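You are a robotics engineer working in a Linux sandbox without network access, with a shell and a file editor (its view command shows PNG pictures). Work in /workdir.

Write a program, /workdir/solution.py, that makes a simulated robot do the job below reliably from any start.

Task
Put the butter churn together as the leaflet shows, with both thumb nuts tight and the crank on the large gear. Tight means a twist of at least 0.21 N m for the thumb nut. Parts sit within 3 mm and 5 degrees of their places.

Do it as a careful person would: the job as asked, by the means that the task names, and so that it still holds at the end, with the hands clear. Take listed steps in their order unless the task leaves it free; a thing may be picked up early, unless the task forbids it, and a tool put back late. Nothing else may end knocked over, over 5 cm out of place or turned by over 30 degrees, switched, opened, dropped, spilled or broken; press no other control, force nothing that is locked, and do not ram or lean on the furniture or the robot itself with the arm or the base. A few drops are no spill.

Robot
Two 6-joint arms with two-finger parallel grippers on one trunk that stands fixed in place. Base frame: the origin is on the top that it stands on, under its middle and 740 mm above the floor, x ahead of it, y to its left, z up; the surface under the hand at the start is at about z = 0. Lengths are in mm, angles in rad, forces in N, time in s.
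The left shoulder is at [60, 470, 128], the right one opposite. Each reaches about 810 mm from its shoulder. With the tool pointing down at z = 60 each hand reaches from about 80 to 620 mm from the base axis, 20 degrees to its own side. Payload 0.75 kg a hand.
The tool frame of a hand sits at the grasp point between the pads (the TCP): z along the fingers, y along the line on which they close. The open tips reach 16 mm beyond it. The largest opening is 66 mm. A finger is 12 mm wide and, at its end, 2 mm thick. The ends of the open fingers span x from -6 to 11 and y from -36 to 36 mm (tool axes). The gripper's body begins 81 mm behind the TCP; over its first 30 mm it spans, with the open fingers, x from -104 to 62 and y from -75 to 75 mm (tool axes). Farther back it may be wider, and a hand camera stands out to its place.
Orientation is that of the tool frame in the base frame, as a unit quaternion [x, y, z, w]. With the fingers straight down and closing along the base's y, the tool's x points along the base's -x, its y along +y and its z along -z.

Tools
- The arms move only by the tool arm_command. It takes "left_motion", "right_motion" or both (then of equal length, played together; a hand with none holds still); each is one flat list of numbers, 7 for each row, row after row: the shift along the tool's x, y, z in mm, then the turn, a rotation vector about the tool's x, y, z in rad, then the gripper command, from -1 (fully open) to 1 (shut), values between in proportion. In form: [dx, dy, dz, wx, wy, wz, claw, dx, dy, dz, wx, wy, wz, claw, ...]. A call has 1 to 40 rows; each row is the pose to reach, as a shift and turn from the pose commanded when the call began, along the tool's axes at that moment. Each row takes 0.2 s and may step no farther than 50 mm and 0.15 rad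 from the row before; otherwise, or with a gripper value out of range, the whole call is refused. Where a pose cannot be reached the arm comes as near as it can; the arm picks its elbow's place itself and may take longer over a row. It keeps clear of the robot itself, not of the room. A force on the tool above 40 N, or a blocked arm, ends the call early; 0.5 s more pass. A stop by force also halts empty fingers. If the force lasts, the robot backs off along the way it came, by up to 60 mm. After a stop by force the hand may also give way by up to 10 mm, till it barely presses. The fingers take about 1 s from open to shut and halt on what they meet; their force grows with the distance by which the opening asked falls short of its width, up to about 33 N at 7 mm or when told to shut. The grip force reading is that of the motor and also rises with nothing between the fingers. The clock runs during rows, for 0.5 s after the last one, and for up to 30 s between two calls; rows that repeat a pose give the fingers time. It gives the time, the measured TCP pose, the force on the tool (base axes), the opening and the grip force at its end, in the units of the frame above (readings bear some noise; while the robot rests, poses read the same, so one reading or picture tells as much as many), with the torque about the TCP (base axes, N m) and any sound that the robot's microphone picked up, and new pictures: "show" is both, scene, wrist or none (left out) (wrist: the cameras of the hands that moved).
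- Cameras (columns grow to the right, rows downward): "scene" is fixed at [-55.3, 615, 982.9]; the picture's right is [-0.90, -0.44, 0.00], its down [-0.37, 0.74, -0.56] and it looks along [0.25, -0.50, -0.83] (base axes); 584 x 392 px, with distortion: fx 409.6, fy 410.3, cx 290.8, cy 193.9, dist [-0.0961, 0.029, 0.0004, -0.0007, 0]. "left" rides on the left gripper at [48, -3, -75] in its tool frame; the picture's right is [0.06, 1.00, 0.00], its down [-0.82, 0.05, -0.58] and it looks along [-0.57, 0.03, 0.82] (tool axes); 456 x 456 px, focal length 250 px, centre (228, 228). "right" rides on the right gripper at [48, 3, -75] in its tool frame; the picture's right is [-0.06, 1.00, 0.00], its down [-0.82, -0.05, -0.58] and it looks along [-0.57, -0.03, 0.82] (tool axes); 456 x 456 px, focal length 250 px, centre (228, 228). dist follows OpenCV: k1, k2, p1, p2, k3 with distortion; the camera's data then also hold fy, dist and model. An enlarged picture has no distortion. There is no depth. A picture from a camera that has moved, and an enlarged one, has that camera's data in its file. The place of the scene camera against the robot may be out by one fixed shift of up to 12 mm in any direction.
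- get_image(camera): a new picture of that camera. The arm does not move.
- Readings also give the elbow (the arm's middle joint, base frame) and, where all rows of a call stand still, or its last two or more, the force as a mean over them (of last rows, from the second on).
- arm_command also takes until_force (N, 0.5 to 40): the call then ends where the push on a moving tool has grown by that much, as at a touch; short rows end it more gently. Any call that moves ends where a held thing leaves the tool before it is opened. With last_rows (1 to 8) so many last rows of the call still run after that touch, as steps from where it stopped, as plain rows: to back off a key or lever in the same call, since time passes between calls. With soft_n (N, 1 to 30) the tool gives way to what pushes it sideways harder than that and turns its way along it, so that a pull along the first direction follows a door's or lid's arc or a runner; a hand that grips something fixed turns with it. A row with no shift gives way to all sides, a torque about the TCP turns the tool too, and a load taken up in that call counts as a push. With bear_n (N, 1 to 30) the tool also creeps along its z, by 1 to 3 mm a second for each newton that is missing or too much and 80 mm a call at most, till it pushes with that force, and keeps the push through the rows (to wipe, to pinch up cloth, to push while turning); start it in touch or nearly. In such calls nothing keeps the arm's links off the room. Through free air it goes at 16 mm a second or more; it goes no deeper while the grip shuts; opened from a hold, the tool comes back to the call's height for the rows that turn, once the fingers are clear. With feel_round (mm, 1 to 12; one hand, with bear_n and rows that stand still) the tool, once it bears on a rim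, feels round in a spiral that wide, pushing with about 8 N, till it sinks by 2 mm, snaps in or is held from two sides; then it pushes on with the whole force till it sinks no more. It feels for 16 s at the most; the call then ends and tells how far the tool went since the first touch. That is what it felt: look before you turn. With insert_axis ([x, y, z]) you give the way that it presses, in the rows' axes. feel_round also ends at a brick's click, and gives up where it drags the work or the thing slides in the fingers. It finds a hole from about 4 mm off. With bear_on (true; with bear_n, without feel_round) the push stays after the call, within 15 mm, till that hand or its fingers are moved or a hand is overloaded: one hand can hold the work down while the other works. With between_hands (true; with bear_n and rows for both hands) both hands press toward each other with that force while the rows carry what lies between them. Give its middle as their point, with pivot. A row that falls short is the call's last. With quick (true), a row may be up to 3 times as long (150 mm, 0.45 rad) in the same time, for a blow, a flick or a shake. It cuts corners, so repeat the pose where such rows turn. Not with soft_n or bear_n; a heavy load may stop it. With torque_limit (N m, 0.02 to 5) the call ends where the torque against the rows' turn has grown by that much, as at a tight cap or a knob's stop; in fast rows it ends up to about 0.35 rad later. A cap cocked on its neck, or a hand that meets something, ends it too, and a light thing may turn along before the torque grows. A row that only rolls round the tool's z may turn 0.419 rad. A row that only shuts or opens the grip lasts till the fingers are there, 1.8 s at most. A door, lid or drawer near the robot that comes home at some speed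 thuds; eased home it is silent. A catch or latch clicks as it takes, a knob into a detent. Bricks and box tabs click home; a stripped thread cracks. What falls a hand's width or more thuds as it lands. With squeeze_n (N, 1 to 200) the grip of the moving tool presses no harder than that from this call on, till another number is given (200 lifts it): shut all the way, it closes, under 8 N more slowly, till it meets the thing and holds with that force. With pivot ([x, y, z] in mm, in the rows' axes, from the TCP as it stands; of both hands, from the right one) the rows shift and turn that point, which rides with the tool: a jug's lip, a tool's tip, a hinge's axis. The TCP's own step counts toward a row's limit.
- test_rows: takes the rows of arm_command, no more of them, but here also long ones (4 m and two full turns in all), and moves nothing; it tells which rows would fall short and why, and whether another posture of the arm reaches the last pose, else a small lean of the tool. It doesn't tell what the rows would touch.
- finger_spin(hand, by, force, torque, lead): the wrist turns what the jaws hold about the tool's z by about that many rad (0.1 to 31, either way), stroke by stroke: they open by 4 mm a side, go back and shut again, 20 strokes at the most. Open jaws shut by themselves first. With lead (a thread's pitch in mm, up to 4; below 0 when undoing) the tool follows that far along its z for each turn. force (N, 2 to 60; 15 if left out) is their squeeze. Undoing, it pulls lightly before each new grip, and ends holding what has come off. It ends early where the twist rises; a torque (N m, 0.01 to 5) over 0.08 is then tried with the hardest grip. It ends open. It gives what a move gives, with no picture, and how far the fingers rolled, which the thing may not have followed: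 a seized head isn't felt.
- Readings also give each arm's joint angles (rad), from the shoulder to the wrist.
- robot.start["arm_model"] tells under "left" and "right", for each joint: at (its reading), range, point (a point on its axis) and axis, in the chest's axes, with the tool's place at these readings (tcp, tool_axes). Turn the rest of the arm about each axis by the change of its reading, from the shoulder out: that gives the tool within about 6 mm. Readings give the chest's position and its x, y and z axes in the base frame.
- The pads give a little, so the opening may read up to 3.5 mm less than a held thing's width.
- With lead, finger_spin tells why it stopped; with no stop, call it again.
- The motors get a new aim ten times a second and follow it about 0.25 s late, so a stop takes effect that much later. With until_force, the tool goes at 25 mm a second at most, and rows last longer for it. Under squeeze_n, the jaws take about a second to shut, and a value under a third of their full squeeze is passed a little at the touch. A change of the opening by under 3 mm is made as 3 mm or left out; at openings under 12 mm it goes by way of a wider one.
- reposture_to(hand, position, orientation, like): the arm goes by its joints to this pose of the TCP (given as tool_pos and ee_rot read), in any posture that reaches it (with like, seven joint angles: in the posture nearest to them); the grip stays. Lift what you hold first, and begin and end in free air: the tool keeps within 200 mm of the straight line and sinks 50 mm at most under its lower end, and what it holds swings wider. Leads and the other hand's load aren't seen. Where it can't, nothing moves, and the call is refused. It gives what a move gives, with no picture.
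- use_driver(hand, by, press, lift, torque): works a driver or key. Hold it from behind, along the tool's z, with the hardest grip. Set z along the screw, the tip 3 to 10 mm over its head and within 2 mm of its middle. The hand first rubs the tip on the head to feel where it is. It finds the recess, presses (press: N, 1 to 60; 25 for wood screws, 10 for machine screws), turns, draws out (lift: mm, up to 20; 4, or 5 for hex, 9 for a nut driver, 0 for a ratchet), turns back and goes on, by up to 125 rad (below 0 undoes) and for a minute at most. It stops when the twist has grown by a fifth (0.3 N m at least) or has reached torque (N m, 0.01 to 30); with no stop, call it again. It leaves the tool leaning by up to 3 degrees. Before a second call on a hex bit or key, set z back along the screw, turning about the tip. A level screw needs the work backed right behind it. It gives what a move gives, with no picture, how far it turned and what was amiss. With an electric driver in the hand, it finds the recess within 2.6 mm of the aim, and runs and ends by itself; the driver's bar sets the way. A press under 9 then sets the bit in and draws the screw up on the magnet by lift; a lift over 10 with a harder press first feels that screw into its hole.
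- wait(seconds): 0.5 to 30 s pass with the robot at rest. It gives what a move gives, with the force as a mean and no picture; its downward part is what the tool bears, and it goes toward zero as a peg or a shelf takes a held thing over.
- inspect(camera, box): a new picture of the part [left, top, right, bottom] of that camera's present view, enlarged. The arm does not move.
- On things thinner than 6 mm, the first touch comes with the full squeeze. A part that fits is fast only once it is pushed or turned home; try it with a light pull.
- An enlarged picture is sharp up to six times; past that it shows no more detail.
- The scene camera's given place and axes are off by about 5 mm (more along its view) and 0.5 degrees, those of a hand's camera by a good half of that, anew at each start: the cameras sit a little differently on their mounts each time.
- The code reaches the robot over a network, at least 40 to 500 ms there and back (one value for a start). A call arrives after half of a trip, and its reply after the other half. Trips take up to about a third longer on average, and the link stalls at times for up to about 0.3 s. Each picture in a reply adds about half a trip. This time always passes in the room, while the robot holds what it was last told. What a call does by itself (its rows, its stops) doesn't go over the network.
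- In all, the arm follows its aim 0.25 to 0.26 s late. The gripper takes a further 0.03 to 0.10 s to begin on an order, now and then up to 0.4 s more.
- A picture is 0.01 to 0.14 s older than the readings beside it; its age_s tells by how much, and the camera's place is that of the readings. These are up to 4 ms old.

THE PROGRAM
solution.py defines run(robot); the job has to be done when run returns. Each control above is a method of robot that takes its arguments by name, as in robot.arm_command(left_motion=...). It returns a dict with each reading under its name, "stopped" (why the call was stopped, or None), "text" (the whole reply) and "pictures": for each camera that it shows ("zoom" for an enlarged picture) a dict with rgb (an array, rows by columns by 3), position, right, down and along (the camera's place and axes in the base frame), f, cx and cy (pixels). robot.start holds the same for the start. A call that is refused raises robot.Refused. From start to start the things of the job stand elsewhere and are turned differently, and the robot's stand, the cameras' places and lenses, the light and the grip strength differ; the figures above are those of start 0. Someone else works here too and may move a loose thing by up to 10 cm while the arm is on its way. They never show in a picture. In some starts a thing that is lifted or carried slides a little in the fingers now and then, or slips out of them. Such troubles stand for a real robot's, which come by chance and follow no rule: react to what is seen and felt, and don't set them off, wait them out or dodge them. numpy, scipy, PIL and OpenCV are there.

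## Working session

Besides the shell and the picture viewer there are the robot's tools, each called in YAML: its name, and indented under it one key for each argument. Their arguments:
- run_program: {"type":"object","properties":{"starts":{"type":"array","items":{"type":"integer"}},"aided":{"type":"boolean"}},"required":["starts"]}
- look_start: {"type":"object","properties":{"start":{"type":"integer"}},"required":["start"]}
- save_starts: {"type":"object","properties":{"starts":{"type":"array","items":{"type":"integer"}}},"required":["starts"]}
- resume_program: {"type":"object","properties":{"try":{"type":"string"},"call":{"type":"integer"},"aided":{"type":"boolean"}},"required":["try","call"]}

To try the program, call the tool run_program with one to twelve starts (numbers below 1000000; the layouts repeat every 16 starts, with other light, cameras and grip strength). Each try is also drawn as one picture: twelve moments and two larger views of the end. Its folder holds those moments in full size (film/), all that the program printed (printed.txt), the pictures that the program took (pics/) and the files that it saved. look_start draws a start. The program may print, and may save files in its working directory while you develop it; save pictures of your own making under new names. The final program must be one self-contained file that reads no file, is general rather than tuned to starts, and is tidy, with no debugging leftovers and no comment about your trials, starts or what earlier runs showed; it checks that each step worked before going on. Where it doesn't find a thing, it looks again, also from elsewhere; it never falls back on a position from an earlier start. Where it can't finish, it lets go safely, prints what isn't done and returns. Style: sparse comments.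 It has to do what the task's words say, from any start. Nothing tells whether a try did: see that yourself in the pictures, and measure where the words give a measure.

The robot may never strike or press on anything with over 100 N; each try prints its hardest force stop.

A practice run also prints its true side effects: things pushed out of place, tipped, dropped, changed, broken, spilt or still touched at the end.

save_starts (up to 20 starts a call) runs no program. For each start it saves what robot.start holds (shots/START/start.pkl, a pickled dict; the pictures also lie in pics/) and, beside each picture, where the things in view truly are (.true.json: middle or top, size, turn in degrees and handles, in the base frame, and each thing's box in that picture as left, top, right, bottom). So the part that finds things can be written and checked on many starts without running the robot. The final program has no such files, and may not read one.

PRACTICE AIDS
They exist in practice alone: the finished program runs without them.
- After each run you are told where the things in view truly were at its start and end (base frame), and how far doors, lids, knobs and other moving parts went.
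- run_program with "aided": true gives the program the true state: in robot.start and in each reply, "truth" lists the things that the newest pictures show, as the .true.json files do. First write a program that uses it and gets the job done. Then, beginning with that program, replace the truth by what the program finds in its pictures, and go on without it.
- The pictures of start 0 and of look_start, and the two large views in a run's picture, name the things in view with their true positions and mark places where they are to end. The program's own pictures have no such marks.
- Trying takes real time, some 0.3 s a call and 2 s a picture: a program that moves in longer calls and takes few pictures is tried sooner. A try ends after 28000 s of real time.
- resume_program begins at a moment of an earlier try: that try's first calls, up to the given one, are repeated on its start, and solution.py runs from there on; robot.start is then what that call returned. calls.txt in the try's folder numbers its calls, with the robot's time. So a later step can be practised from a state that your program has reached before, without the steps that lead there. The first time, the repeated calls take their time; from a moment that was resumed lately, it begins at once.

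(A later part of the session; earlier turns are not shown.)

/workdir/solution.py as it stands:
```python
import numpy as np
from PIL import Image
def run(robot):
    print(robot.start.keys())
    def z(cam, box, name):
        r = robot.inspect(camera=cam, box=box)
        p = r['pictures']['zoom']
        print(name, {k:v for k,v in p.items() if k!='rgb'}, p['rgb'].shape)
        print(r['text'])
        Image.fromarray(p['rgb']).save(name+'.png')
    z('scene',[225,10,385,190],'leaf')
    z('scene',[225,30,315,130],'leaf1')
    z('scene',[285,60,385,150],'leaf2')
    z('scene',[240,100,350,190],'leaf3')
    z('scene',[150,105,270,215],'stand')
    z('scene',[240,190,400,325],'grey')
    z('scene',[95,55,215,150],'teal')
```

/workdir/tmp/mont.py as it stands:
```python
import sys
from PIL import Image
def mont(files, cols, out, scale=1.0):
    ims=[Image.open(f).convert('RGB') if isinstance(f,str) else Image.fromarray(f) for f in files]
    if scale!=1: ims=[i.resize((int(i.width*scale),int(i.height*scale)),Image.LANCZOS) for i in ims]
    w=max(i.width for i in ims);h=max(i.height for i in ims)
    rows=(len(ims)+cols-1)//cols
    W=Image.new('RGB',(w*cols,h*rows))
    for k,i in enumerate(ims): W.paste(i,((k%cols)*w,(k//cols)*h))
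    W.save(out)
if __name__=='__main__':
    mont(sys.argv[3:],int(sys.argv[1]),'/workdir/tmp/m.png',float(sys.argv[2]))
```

View /workdir/runs/002_start1/film.png

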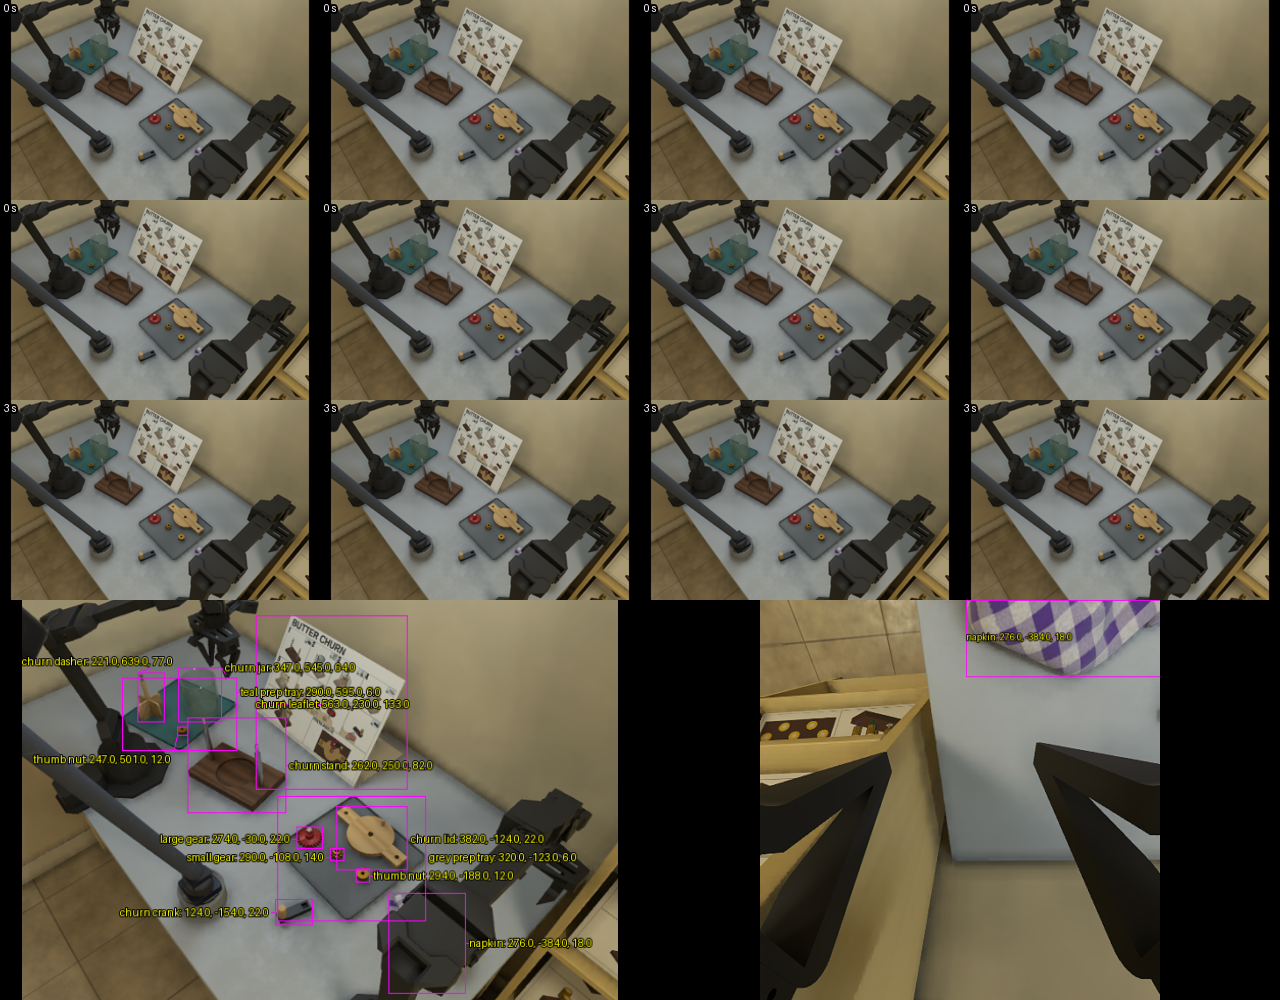

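```bash
cd /workdir; mkdir -p dev; cat > dev/log.py <<'E'
import pickle, time as _time
class Logged:
    def __init__(s, robot):
        s.r = robot; s.start = robot.start; s.Refused = robot.Refused; s.log = [('start', {}, robot.start, None)]; s.tag = None
    def __getattr__(s, name):
        f = getattr(s.r, name)
        def g(**kw):
            out = f(**kw)
            s.log.append((name, kw, out, s.tag))
            return out
        return g
    def save(s):
        pickle.dump(s.log, open('log.pkl', 'wb'))
E
cat > dev/exp0.py <<'E'
import numpy as np
from scipy.spatial.transform import Rotation as Rot
np.set_printoptions(precision=2, suppress=True, linewidth=150)
def rv(v): return Rot.from_rotvec(v).as_matrix()
def lg(R): return Rot.from_matrix(R).as_rotvec()
DOWN = np.diag([-1., 1, -1])
def ori(yaw, tilt=0.0):
    return rv([0,0,np.radians(yaw)]) @ rv([0,-np.radians(tilt),0]) @ DOWN
class Arm:
    def __init__(s, robot, side):
        s.r, s.side = robot, side
        s.take(robot.start); s.cp, s.cR = s.p.copy(), s.R.copy(); s.grip = -1
    def take(s, o):
        s.o = o
        s.p = np.array(o[s.side+'_tool_pos'], float); s.R = Rot.from_quat(o[s.side+'_ee_rot']).as_matrix()
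        s.q = np.array(o[s.side+'_joint angles']); s.f = np.array(o[s.side+'_force']); s.w = o[s.side+'_grip_width']
    def path(s, poses, **kw):
        rows = []
        for p, R in poses:
            rows += list(s.cR.T @ (p - s.cp)) + list(lg(s.cR.T @ R)) + [s.grip]
        o = s.r.arm_command(**{s.side+'_motion': [float(x) for x in rows]}, **kw)
        s.take(o); s.cp, s.cR = np.array(poses[-1][0], float), poses[-1][1]
        if o['stopped']: print('STOP', o['stopped'])
        return o
    def go(s, p, R=None, step=35, **kw):
        p = np.array(p, float); R = s.cR if R is None else R
        w = lg(R @ s.cR.T)
        n = int(max(1, np.ceil(np.linalg.norm(p - s.cp)/step), np.ceil(np.linalg.norm(w)/0.13)))
        return s.path([(s.cp + (p-s.cp)*k/n, rv(w*k/n) @ s.cR) for k in range(1, n+1)] + [(p, R)], **kw)
    def rep(s, t=''):
        print(t, s.side, 'cmd', s.cp, 'err', s.p - s.cp, 'rot', np.degrees(lg(s.R @ s.cR.T)), 'f', s.f, 'q', s.q)
def zoom_at(robot, cam, pic, P, half):
    d = np.array(P) - pic['position']; z = d @ pic['along']
    u = pic['cx'] + pic['f']*(d @ pic['right'])/z; v = pic['cy'] + pic['f']*(d @ pic['down'])/z
    h = max(38, half*pic['f']/z)
    u = np.clip(u, h, 456-h); v = np.clip(v, h, 456-h)
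    return robot.inspect(camera=cam, box=[int(u-h), int(v-h), int(u+h), int(v+h)])
E
cat > dev/e1.py <<'E'
def run(robot):
    robot = Logged(robot)
    try: main(robot)
    finally: robot.save()
def main(robot):
    L, R = Arm(robot, 'left'), Arm(robot, 'right')
    t=_time.time()
    o = R.go(R.cp); print(o['text']); R.rep('still')
    R.go([250,-450,300], ori(0)); R.rep()
    L.go([380,500,300]); L.rep()
    S = np.array([319,0,0])
    for p, yaw, tilt in [([300,150,250],-55,0),([300,150,250],-20,0),([300,150,250],-90,0),([300,150,250],-55,15),([300,150,250],-55,-15),
        ([250,220,300],-60,0),([200,200,220],-50,10),([400,200,220],-100,0),([300,60,230],-60,0),([300,60,230],-60,20),([300,60,230],30,0),([300,60,230],100,0),([300,60,230],0,0),([300,60,230],-150,0),([300,100,300],-60,20),([280,250,200],-75,20),([300,150,250],-55,0)]:
        o = L.go(p, ori(yaw,tilt), show='wrist'); L.rep()
    print(_time.time()-t)
    for k in range(12):
        L.go(L.cp+[0.5,0,0]); L.rep('x+')
    for k in range(12):
        L.go(L.cp-[0.5,0,0]); L.rep('x-')
    for k in range(8):
        L.go(L.cp+[0,0,1]); L.rep('z+')
    for k in range(8):
        L.go(L.cp-[0,0,1]); L.rep('z-')
    print(_time.time()-t)
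    L.go([300,400,300], ori(0))
    for p, yaw, tilt in [([300,-150,250],55,0),([300,-150,250],20,0),([300,-150,250],90,0),([300,-150,250],55,15),([300,-150,250],55,-15),
        ([250,-220,300],60,0),([200,-200,220],50,10),([400,-200,220],100,0),([300,-60,230],60,0),([300,-60,230],60,20),([300,-60,230],-30,0),([300,-60,230],-100,0),([300,-60,230],0,0),([300,-60,230],150,0),([300,-100,300],60,20),([280,-250,200],75,20),([300,-150,250],55,0)]:
        o = R.go(p, ori(yaw,tilt), show='wrist'); R.rep()
    print(_time.time()-t)
E
cat dev/log.py dev/exp0.py dev/e1.py > solution.py
```

```text
(no output)
```

run_program:
  starts: [2]
  aided: true

```text
start 2: the program ran to its end; ended at 135 s after 78 calls; force stops 0; side effects: none; picture: runs/003_start2/film.png
truly, at the start (base frame, mm): churn stand middle [319.0, 0.0, 82.0], turned 30.0 degrees; churn jar middle [382.0, 262.0, 64.0], turned -106.0 degrees; churn dasher middle [296.0, 413.0, 77.0], turned 55.0 degrees; churn lid middle [430.0, -290.0, 22.0], turned -90.0 degrees; small gear middle [338.0, -275.0, 14.0], turned -90.0 degrees; large gear middle [283.0, -201.0, 22.0], turned -26.0 degrees; churn crank middle [164.0, -254.0, 22.0], turned 84.0 degrees; thumb nut middle [470.0, 382.0, 12.0], turned 5.0 degrees; thumb nut middle [335.0, -397.0, 12.0], turned 103.0 degrees; grey prep tray middle [368.0, -290.0, 6.0], turned -90.0 degrees; teal prep tray middle [344.0, 330.0, 6.0], turned -106.0 degrees
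truly, at the end (base frame, mm): churn stand middle [319.0, 0.0, 82.0], turned 30.0 degrees; churn jar middle [382.0, 262.0, 64.0], turned -106.0 degrees; churn dasher middle [296.0, 413.0, 77.0], turned 55.0 degrees; churn lid middle [430.0, -290.0, 22.0], turned -90.0 degrees; small gear middle [338.0, -275.0, 14.0], turned -90.0 degrees; large gear middle [283.0, -201.0, 22.0], turned -26.0 degrees; churn crank middle [164.0, -254.0, 22.0], turned 84.0 degrees; thumb nut middle [470.0, 382.0, 12.0], turned 5.0 degrees; thumb nut middle [335.0, -397.0, 12.0], turned 103.0 degrees; grey prep tray middle [368.0, -290.0, 6.0], turned -90.0 degrees; teal prep tray middle [344.0, 330.0, 6.0], turned -106.0 degrees; churn leaflet middle [613.0, 30.0, 133.0], turned -90.0 degrees
 150. 250.] err [ 0.9 -0.7 -5.8] rot [ 1.38 -0.07 -0.28] f [ 1.8 -3.3  2. ] q [ 0.94  0.16  0.    1.32 -0.02  1.69 -0.03]
45.401689291000366
 right cmd [ 300. -150.  250.] err [ 0.  -1.5  0.4] rot [-0.05  0.1  -0.38] f [-2.9 -5.1 -3.3] q [ 0.93  0.14  0.    1.32  0.    1.69 -0.03]
 right cmd [ 300. -150.  250.] err [ 0.4 -1.   0.5] rot [0.   0.   0.15] f [-1.8 -1.7 -0.4] q [0.93 0.14 0.   1.32 0.   1.68 0.57]
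 right cmd [ 300. -150.  250.] err [-0.1 -1.5  0.6] rot [-0.24  0.08 -0.32] f [-3.7 -4.9 -3.5] q [ 0.93  0.14  0.    1.31 -0.    1.69 -0.64]
 right cmd [ 300. -150.  250.] err [ 1.6  0.5 -4. ] rot [-0.48  0.39 -0.16] f [4.7 6.4 3. ] q [ 0.92 -0.02  0.    1.56  0.01  1.35 -0.04]
 right cmd [ 300. -150.  250.] err [ 0.3 -1.2  1. ] rot [ 0.15 -0.03 -0.22] f [-3.8 -6.9 -4.8] q [ 0.93  0.34  0.    1.06 -0.01  2.   -0.03]
 right cmd [ 250. -220.  300.] err [ 0.6  1.4 -1.7] rot [-0.43  0.28 -0.1 ] f [4.1 5.7 4.8] q [ 0.92 -0.12  0.    1.47  0.    1.8  -0.12]
 right cmd [ 200. -200.  220.] err [ 0.5  0.4 -0.7] rot [-0.69  0.19 -0.19] f [3.2 5.1 2.2] q [ 1.12 -0.28  0.    1.91 -0.04  1.36  0.26]
 right cmd [ 400. -200.  220.] err [-2.  -0.4 -0.8] rot [ 0.29  0.35 -0.1 ] f [-6.8 -3.7 -3.8] q [ 0.67  0.26  0.    1.26  0.01  1.62 -1.07]
 right cmd [300. -60. 230.] err [ 0.1 -0.6  0.4] rot [ 0.06 -0.1   0.26] f [-5.2 -9.3 -4. ] q [ 1.04  0.43  0.    0.96  0.    1.75 -0.01]
 right cmd [300. -60. 230.] err [ 0.6  1.4 -6.8] rot [-1.03  0.37  0.22] f [5.1 8.2 3. ] q [ 1.04  0.18  0.    1.4   0.    1.24 -0.01]
 right cmd [300. -60. 230.] err [-1.8 -0.3  1. ] rot [-0.06 -0.22  0.34] f [-4.7 -8.2 -4.9] q [ 1.04  0.43  0.    0.96 -0.    1.75  1.56]
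 right cmd [300. -60. 230.] err [-1.3  0.   0.8] rot [-0.16  0.01  0.18] f [-1.3 -0.7  0.6] q [ 1.04  0.43  0.    0.95 -0.    1.76  2.79]
 right cmd [300. -60. 230.] err [-1.   0.2  0.5] rot [-0.11  0.    0.  ] f [-0.8 -0.7  0.8] q [1.04 0.43 0.   0.95 0.   1.76 1.04]
 right cmd [300. -60. 230.] err [-0.1  0.2  0.1] rot [-0.03 -0.11 -0.16] f [2.6 2.5 3.4] q [ 1.04  0.43  0.    0.95 -0.    1.76 -1.57]
 right cmd [ 300. -100.  300.] err [ 2.3  1.9 -5.4] rot [-0.9   0.49 -0.17] f [4.6 7.  3.2] q [ 0.98  0.09  0.    1.28  0.02  1.45 -0.06]
 right cmd [ 280. -250.  200.] err [ 0.3  0.5 -1.1] rot [-0.32  0.45  0.06] f [4.2 3.5 1.7] q [ 0.65 -0.33  0.    2.05  0.23  1.16 -0.72]
 right cmd [ 300. -150.  250.] err [-0.6 -1.6 -0.4] rot [ 0.36  0.06 -0.08] f [-3.5 -5.2 -3.9] q [ 0.93  0.13  0.    1.33  0.    1.68 -0.03]
69.77801775932312
```

```bash
cd /workdir/runs/003_start2; head -88 printed.txt | cut -c1-150 | sed -n '1,45p;56,64p;70,88p'; python3 -c "
import pickle,sys
sys.path.insert(0,'/workdir/tmp')
from mont import mont
L=pickle.load(open('log.pkl','rb'))
ims=[o['pictures']['left']['rgb'] for n,k,o,t in L[1:] if 'left' in o.get('pictures',{})]
mont(ims[:12],4,'/workdir/tmp/m.png',0.9)
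print([ (k,v) for k,v in L[5][2].items() if k=='truth'][0][1][:2])
"
```

```text
clock: 1.0
left_tool_pos: [382.2, 636.0, 208.6]
left_ee_rot: [-0.002, 1.0, -0.005, -0.014]
left_force: [-0.2, -0.1, -0.3]
left_mean force: [-0.23, 0.2, -0.26]
left_torque: [-0.04, -0.06, 0.02]
left_grip_width: 66.0
left_grip_force: 0.0
left_joint angles: [-0.473, 0.031, 0.0, 1.599, -0.003, 1.541, -0.469]
left_elbow: [121.1, 501.0, 426.0]
right_tool_pos: [283.9, -211.2, 311.3]
right_ee_rot: [-0.002, 1.0, -0.005, -0.003]
right_force: [2.2, 1.3, 1.6]
right_mean force: [1.11, 1.0, 1.54]
right_torque: [-0.05, 0.11, 0.01]
right_grip_width: 66.0
right_grip_force: 0.1
right_joint angles: [0.859, -0.012, 0.0, 1.304, -0.002, 1.862, 0.853]
right_elbow: [97.0, -428.1, 429.1]
right joints allow a turn about the tool's z of: [2.094, -3.84]
chest position: [0.1, 0.1, 128.0]
chest axes: [[1.0, 0.0, 0.0], [0.0, 1.0, 0.0], [0.0, 0.0, 1.0]]
still right cmd [ 283.8 -211.   311.3] err [ 0.1 -0.2  0. ] rot [0. 0. 0.] f [2.2 1.3 1.6] q [ 0.86 -0.01  0.    1.3  -0.    1.86  0.85]
 right cmd [ 250. -450.  300.] err [ 0.4 -0.3 -0.6] rot [0.46 0.   0.  ] f [3.7 1.3 2.1] q [ 0.09 -0.52  0.    1.82  0.01  1.84  0.1 ]
 left cmd [380. 500. 300.] err [ 1.6  1.  -5.7] rot [ 0.34  1.15 -0.24] f [ 1.9  0.7 -3. ] q [-0.1  -0.07  0.    1.43 -0.    1.83 -0.09]
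 left cmd [300. 150. 250.] err [-2.4  2.5 -4.5] rot [ 1.07 -0.17  0.33] f [-3.9  5.1 -2.9] q [ 0.94  0.14  0.    1.33 -0.02  1.68 -0.02]
 left cmd [300. 150. 250.] err [-1.2  0.8 -4.5] rot [ 1.24 -0.22 -0.28] f [-2.2  3.1 -1.8] q [ 0.94  0.15  0.    1.33 -0.02  1.68  0.58]
 left cmd [300. 150. 250.] err [-0.8  0.  -4.6] rot [ 0.97 -0.32  0.32] f [ 1.1 -0.8  2.6] q [ 0.94  0.15  0.    1.32 -0.02  1.68 -0.63]
 left cmd [300. 150. 250.] err [ 0.7 -0.6 -9.8] rot [ 1.74  0.23 -0.19] f [ 5.4 -6.2  3. ] q [ 0.93 -0.02  0.    1.57 -0.01  1.36 -0.04]
 left cmd [300. 150. 250.] err [-0.4  0.9 -4.4] rot [ 0.84 -0.28 -0.14] f [-5.5  7.4 -3.7] q [ 0.94  0.34  0.    1.07 -0.02  2.   -0.03]
 left cmd [250. 220. 300.] err [ 1.  -1.4 -6.1] rot [ 1.54 -0.09  0.1 ] f [ 3.7 -5.5  3.8] q [ 0.93 -0.11  0.    1.48 -0.02  1.8  -0.12]
 left cmd [200. 200. 220.] err [-0.3  0.7 -5. ] rot [ 1.75 -0.07 -0.35] f [ 2.7 -5.3  1. ] q [ 1.13 -0.28  0.    1.92 -0.06  1.36  0.26]
 left cmd [400. 200. 220.] err [-2.2  0.6 -3.5] rot [0.84 0.25 0.02] f [-6.4  4.6 -4. ] q [ 0.68  0.26  0.    1.26 -0.01  1.63 -1.07]
 left cmd [300.  60. 230.] err [-0.8  2.  -6.1] rot [ 1.32 -0.23 -0.51] f [-5.1  9.1 -4. ] q [ 1.05  0.44  0.    0.97 -0.02  1.75 -0.01]
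 left cmd [300.  60. 230.] err [  1.7  -0.8 -14.2] rot [ 2.29  0.06 -0.  ] f [ 4.7 -8.1  2.6] q [ 1.04  0.19  0.    1.4  -0.02  1.24 -0.  ]
 left cmd [300.  60. 230.] err [-1.5  0.  -7.2] rot [ 1.23 -0.62 -0.57] f [-2.6  4.1 -1. ] q [ 1.05  0.44  0.    0.98 -0.02  1.74  1.56]
 left cmd [300.  60. 230.] err [-0.8 -0.3 -5.7] rot [ 1.19 -0.55 -0.18] f [ 1.7 -2.8  2.7] q [ 1.05  0.44  0.    0.96 -0.02  1.75  2.79]
 left cmd [300.  60. 230.] err [-0.9 -0.1 -8. ] rot [ 1.26 -0.23  0.23] f [-3.   4.5 -3.5] q [ 1.05  0.44  0.    0.97 -0.01  1.75  1.05]
 left cmd [300.  60. 230.] err [-0.5  0.3 -7.9] rot [ 1.37 -0.23  0.27] f [-3.   4.3 -2.4] q [ 1.05  0.44  0.    0.97 -0.02  1.75 -1.57]
 left cmd [300. 100. 300.] err [  1.7  -2.8 -13.2] rot [ 2.04  0.46 -0.29] f [ 3.6 -5.5  0.8] q [ 0.99  0.1   0.    1.29  0.01  1.44 -0.06]
 left cmd [280. 250. 200.] err [ 1.1  0.9 -4.8] rot [ 1.14 -0.18 -0.01] f [ 2.7 -3.5  1.1] q [ 0.66 -0.33  0.    2.05  0.21  1.15 -0.71]
 left cmd [300. 150. 250.] err [-0.9  2.2 -5.6] rot [ 0.91 -0.48 -0.28] f [-3.7  5.  -3.8] q [ 0.93  0.14  0.    1.34 -0.02  1.67 -0.03]
26.780428647994995
x+ left cmd [300.5 150.  250. ] err [-1.3  2.  -5.1] rot [ 0.92 -0.48 -0.18] f [-4.   5.9 -4.2] q [ 0.93  0.14  0.    1.34 -0.02  1.67 -0.03]
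x+ left cmd [301. 150. 250.] err [-1.8  2.  -4.8] rot [ 0.92 -0.48 -0.18] f [-2.6  5.2 -3.6] q [ 0.93  0.14  0.    1.33 -0.02  1.67 -0.03]
x- left cmd [305.5 150.  250. ] err [-1.4  0.1 -4.7] rot [ 1.17 -0.22 -0.28] f [-2.9  3.8 -2.6] q [ 0.93  0.16  0.    1.31 -0.02  1.69 -0.04]
x- left cmd [305. 150. 250.] err [-0.8  0.1 -4.6] rot [ 1.17 -0.22 -0.28] f [-3.2  3.8 -0.9] q [ 0.93  0.16  0.    1.31 -0.02  1.69 -0.04]
x- left cmd [304.5 150.  250. ] err [-0.3  0.1 -4.6] rot [ 1.17 -0.22 -0.28] f [-0.6  0.7 -1.1] q [ 0.93  0.16  0.    1.31 -0.02  1.69 -0.04]
x- left cmd [304. 150. 250.] err [ 0.2  0.1 -4.6] rot [ 1.17 -0.22 -0.28] f [-1.   0.4 -0.6] q [ 0.93  0.16  0.    1.31 -0.02  1.69 -0.04]
x- left cmd [303.5 150.  250. ] err [ 0.7  0.2 -4.7] rot [ 1.17 -0.22 -0.28] f [ 0.   1.3 -0.6] q [ 0.93  0.16  0.    1.31 -0.02  1.69 -0.04]
x- left cmd [303. 150. 250.] err [ 1.1  0.1 -4.7] rot [ 1.17 -0.22 -0.28] f [-0.5  1.2 -0.8] q [ 0.93  0.16  0.    1.31 -0.02  1.69 -0.04]
x- left cmd [302.5 150.  250. ] err [ 1.2 -0.2 -4.7] rot [ 1.18 -0.22 -0.18] f [-0.9  0.9 -0.3] q [ 0.93  0.16  0.    1.31 -0.02  1.69 -0.04]
x- left cmd [302. 150. 250.] err [ 1.3  0.  -4.8] rot [ 1.28 -0.28 -0.18] f [ 2.  -2.6  1.6] q [ 0.93  0.16  0.    1.31 -0.02  1.69 -0.04]
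x- left cmd [301.5 150.  250. ] err [ 1.7  0.  -4.9] rot [ 1.28 -0.28 -0.28] f [ 2.4 -2.1  2.2] q [ 0.93  0.16  0.    1.31 -0.02  1.69 -0.04]
z+ left cmd [300. 150. 253.] err [ 0.7  1.  -9.6] rot [ 1.75  0.13 -0.18] f [-0.1  0.2 -2.8] q [ 0.93  0.16  0.    1.32 -0.02  1.69 -0.04]
z+ left cmd [300. 150. 254.] err [  0.6   1.1 -10.4] rot [ 1.9   0.17 -0.18] f [-0.8  0.6 -2.5] q [ 0.93  0.16  0.    1.32 -0.02  1.69 -0.04]
z+ left cmd [300. 150. 255.] err [  0.2   1.4 -10.4] rot [ 1.9   0.17 -0.18] f [-2.   3.  -3.1] q [ 0.93  0.16  0.    1.31 -0.02  1.7  -0.04]
z+ left cmd [300. 150. 256.] err [ 0.7  0.8 -8.8] rot [ 1.69  0.02 -0.18] f [-1.5  2.4 -3.1] q [ 0.93  0.16  0.    1.31 -0.02  1.7  -0.04]
z+ left cmd [300. 150. 257.] err [ 0.1  0.7 -9. ] rot [ 1.69  0.02 -0.18] f [-1.   2.8 -4.2] q [ 0.93  0.16  0.    1.3  -0.02  1.71 -0.03]
z+ left cmd [300. 150. 258.] err [ 0.2  0.3 -7.7] rot [ 1.54 -0.03 -0.18] f [-1.5  1.2 -3.8] q [ 0.93  0.16  0.    1.29 -0.02  1.71 -0.03]
z- left cmd [300. 150. 257.] err [ 0.2  0.3 -6.6] rot [ 1.54 -0.03 -0.28] f [-0.4  0.4 -0.5] q [ 0.93  0.16  0.    1.29 -0.02  1.71 -0.03]
z- left cmd [300. 150. 256.] err [ 0.2  0.1 -5.6] rot [ 1.54 -0.03 -0.28] f [ 1.  -1.6  1.2] q [ 0.93  0.16  0.    1.29 -0.02  1.71 -0.03]
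z- left cmd [300. 150. 255.] err [ 0.4 -0.2 -4.7] rot [ 1.33 -0.18 -0.28] f [ 1.9 -1.8  3.1] q [ 0.93  0.16  0.    1.29 -0.02  1.71 -0.03]
z- left cmd [300. 150. 254.] err [ 0.4 -0.2 -5.7] rot [ 1.38 -0.07 -0.28] f [ 3.6 -3.7  2.8] q [ 0.94  0.16  0.    1.3  -0.02  1.7  -0.03]
z- left cmd [300. 150. 253.] err [ 0.4 -0.1 -5.6] rot [ 1.54 -0.03 -0.28] f [ 1.7 -2.9  1.8] q [ 0.94  0.16  0.    1.31 -0.02  1.7  -0.03]
z- left cmd [300. 150. 252.] err [ 0.7 -0.5 -4.8] rot [ 1.38 -0.07 -0.28] f [ 3.4 -2.7  2.6] q [ 0.94  0.16  0.    1.31 -0.02  1.7  -0.03]
z- left cmd [300. 150. 251.] err [ 0.6 -0.3 -6.3] rot [ 1.54 -0.03 -0.28] f [ 3.1 -4.1  3.4] q [ 0.94  0.16  0.    1.31 -0.02  1.69 -0.03]
z- left cmd [300. 150. 250.] err [ 0.9 -0.7 -5.8] rot [ 1.38 -0.07 -0.28] f [ 1.8 -3.3  2. ] q [ 0.94  0.16  0.    1.32 -0.02  1.69 -0.03]
45.401689291000366
 right cmd [ 300. -150.  250.] err [ 0.  -1.5  0.4] rot [-0.05  0.1  -0.38] f [-2.9 -5.1 -3.3] q [ 0.93  0.14  0.    1.32  0.    1.69 -0.03]
 right cmd [ 300. -150.  250.] err [ 0.4 -1.   0.5] rot [0.   0.   0.15] f [-1.8 -1.7 -0.4] q [0.93 0.14 0.   1.32 0.   1.68 0.57]
 right cmd [ 300. -150.  250.] err [-0.1 -1.5  0.6] rot [-0.24  0.08 -0.32] f [-3.7 -4.9 -3.5] q [ 0.93  0.14  0.    1.31 -0.    1.69 -0.64]
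 right cmd [ 300. -150.  250.] err [ 1.6  0.5 -4. ] rot [-0.48  0.39 -0.16] f [4.7 6.4 3. ] q [ 0.92 -0.02  0.    1.56  0.01  1.35 -0.04]
[{'name': 'churn stand', 'centre': [319.0, 0.0, 82.0], 'size': [220.0, 136.0, 164.0], 'yaw': 30.0, 'tilt': 0, 'foot_top_z': [0.0, 164.0]}, {'name': 'churn jar', 'centre': [382.0, 262.0, 64.0], 'size': [104.0, 104.0, 120.0], 'yaw': -106.0, 'tilt': 0, 'foot_top_z': [4.0, 124.0]}]
```

View /workdir/tmp/m.png

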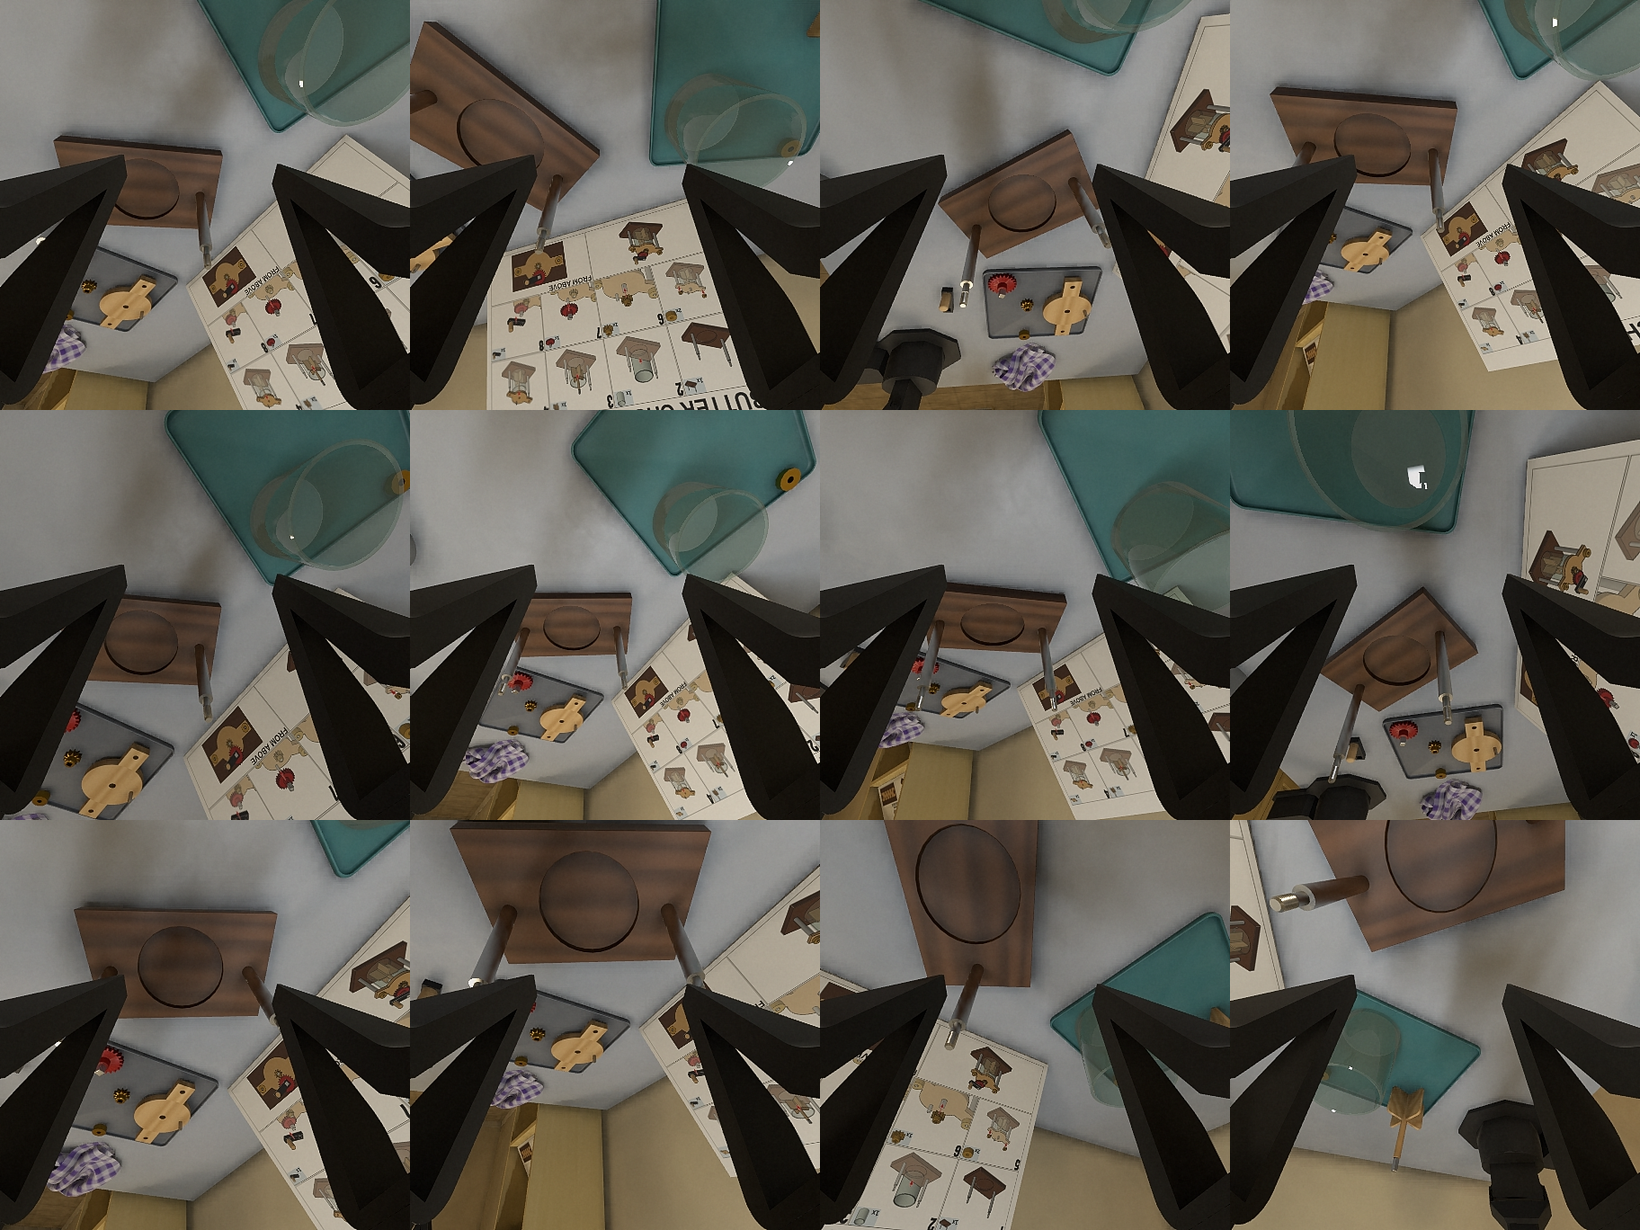

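```bash
cd /workdir; cat > dev/e2.py <<'E'
def run(robot):
    robot = Logged(robot)
    try: main(robot)
    finally: robot.save()
def look(robot, A, name, P, dist, yaw, tilt, off, half):
    R = ori(yaw, tilt)
    a = np.radians(off)
    d = R @ np.array([-np.sin(a), 0, np.cos(a)])
    p = np.array(P) - dist*d - R @ [48, 0, -75]
    robot.tag = name
    if np.linalg.norm(p[:2]-A.cp[:2])>30 and min(p[2],A.cp[2])<200 and A.side=='left':
        A.go([A.cp[0],A.cp[1],max(A.cp[2],220)]); A.go([p[0],p[1],max(p[2],220)],R)
    o = A.go(p, R, show='wrist'); print(name, A.p-A.cp)
    zoom_at(robot, A.side, o['pictures'][A.side], P, half)
def main(robot):
    L, R = Arm(robot, 'left'), Arm(robot, 'right')
    for name,P,dist,half in [('lid',[430,-290,16],260,125),('small',[338,-275,14],170,38),('large',[283,-201,22],180,52),('crank',[164,-254,15],190,60),('nut',[335,-397,12],170,35)]:
        look(robot,R,name,P,dist,20,-5,8,half)
        look(robot,R,name,P,dist+10,20,5,35,half)
        look(robot,R,name,P,dist+20,60 if name!='crank' else 20,22,45,half)
    R.go([250,-350,250],ori(0))
    for name,P,dist,half in [('jar',[382,262,80],270,100),('dasher',[296,413,90],240,100),('dtop',[296,413,140],150,35),('stud',[245,-42,150],150,35),('recess',[319,0,16],300,130)]:
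        y = -20 if P[1]>100 else -60
        look(robot,L,name,P,dist,y,-5 if P[1]>100 else 10,8,half)
        look(robot,L,name,P,dist+30,y,5,35,half)
        look(robot,L,name,P,dist+50,y-20,22,45,half)
E
cat dev/log.py dev/exp0.py dev/e2.py > solution.py
```

```text
(no output)
```

run_program:
  starts: [2]

```text
start 2: the program ran to its end; ended at 87 s after 81 calls; force stops 0; side effects: none; picture: runs/004_start2/film.png
truly, at the start (base frame, mm): churn stand middle [319.0, 0.0, 82.0], turned 30.0 degrees; churn jar middle [382.0, 262.0, 64.0], turned -106.0 degrees; churn dasher middle [296.0, 413.0, 77.0], turned 55.0 degrees; churn lid middle [430.0, -290.0, 22.0], turned -90.0 degrees; small gear middle [338.0, -275.0, 14.0], turned -90.0 degrees; large gear middle [283.0, -201.0, 22.0], turned -26.0 degrees; churn crank middle [164.0, -254.0, 22.0], turned 84.0 degrees; thumb nut middle [470.0, 382.0, 12.0], turned 5.0 degrees; thumb nut middle [335.0, -397.0, 12.0], turned 103.0 degrees; grey prep tray middle [368.0, -290.0, 6.0], turned -90.0 degrees; teal prep tray middle [344.0, 330.0, 6.0], turned -106.0 degrees
truly, at the end (base frame, mm): churn stand middle [319.0, 0.0, 82.0], turned 30.0 degrees; churn jar middle [382.0, 262.0, 64.0], turned -106.0 degrees; churn dasher middle [296.0, 413.0, 77.0], turned 55.0 degrees; churn lid middle [430.0, -290.0, 22.0], turned -90.0 degrees; small gear middle [338.0, -275.0, 14.0], turned -90.0 degrees; large gear middle [283.0, -201.0, 22.0], turned -26.0 degrees; churn crank middle [164.0, -254.0, 22.0], turned 84.0 degrees; thumb nut middle [470.0, 382.0, 12.0], turned 5.0 degrees; thumb nut middle [335.0, -397.0, 12.0], turned 103.0 degrees; teal prep tray middle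 [344.0, 330.0, 6.0], turned -106.0 degrees; grey prep tray middle [368.0, -290.0, 6.0], turned -90.0 degrees; churn leaflet middle [613.0, 30.0, 133.0], turned -90.0 degrees
lid [-3.4   0.34  0.45]
lid [-0.49  0.27 -1.6 ]
lid [0.07 2.74 2.15]
small [-1.63 -0.68 -0.17]
small [ 0.35  1.08 -0.46]
small [0.25 3.29 2.92]
large [-0.34 -2.4   0.94]
large [ 1.09  0.18 -0.62]
large [-0.05  2.36  0.41]
crank [ 0.15 -1.42 -0.34]
crank [2.03 0.68 0.32]
crank [9.23 4.28 9.9 ]
nut [-305.73   94.62  -47.77]
nut [-217.65  126.48  -24.36]
nut [-224.15  193.99   20.12]
jar [-1.71  0.59 -3.03]
jar [ 1.03 -0.26 -3.18]
jar [-0.07  1.53  0.12]
dasher [-2.09 -0.18 -1.47]
dasher [ 1.11 -0.17 -0.1 ]
dasher [1.28 0.78 1.95]
dtop [-0.81  0.93  2.7 ]
dtop [ 0.35  0.62 -0.56]
dtop [0.51 1.03 1.21]
stud [ 0.33  1.27 -8.43]
stud [  1.47  -1.73 -18.16]
stud [-0.74  2.19 -4.29]
recess [-1.89  1.03 -7.39]
recess [ 0.08  0.17 -7.36]
recess [0.14 2.12 1.1 ]
```

```bash
cd /workdir/runs/004_start2; python3 -c "
import pickle,sys
sys.path.insert(0,'/workdir/tmp')
from mont import mont
L=pickle.load(open('log.pkl','rb'))
ims=[o['pictures']['zoom']['rgb'] for n,k,o,t in L[1:] if 'zoom' in o.get('pictures',{})]
mont(ims[:12],4,'/workdir/tmp/m.png',1)
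mont(ims[12:14]+ims[15:18]+ims[19:26],4,'/workdir/tmp/m2.png',1)
"
```

```text
(no output)
```

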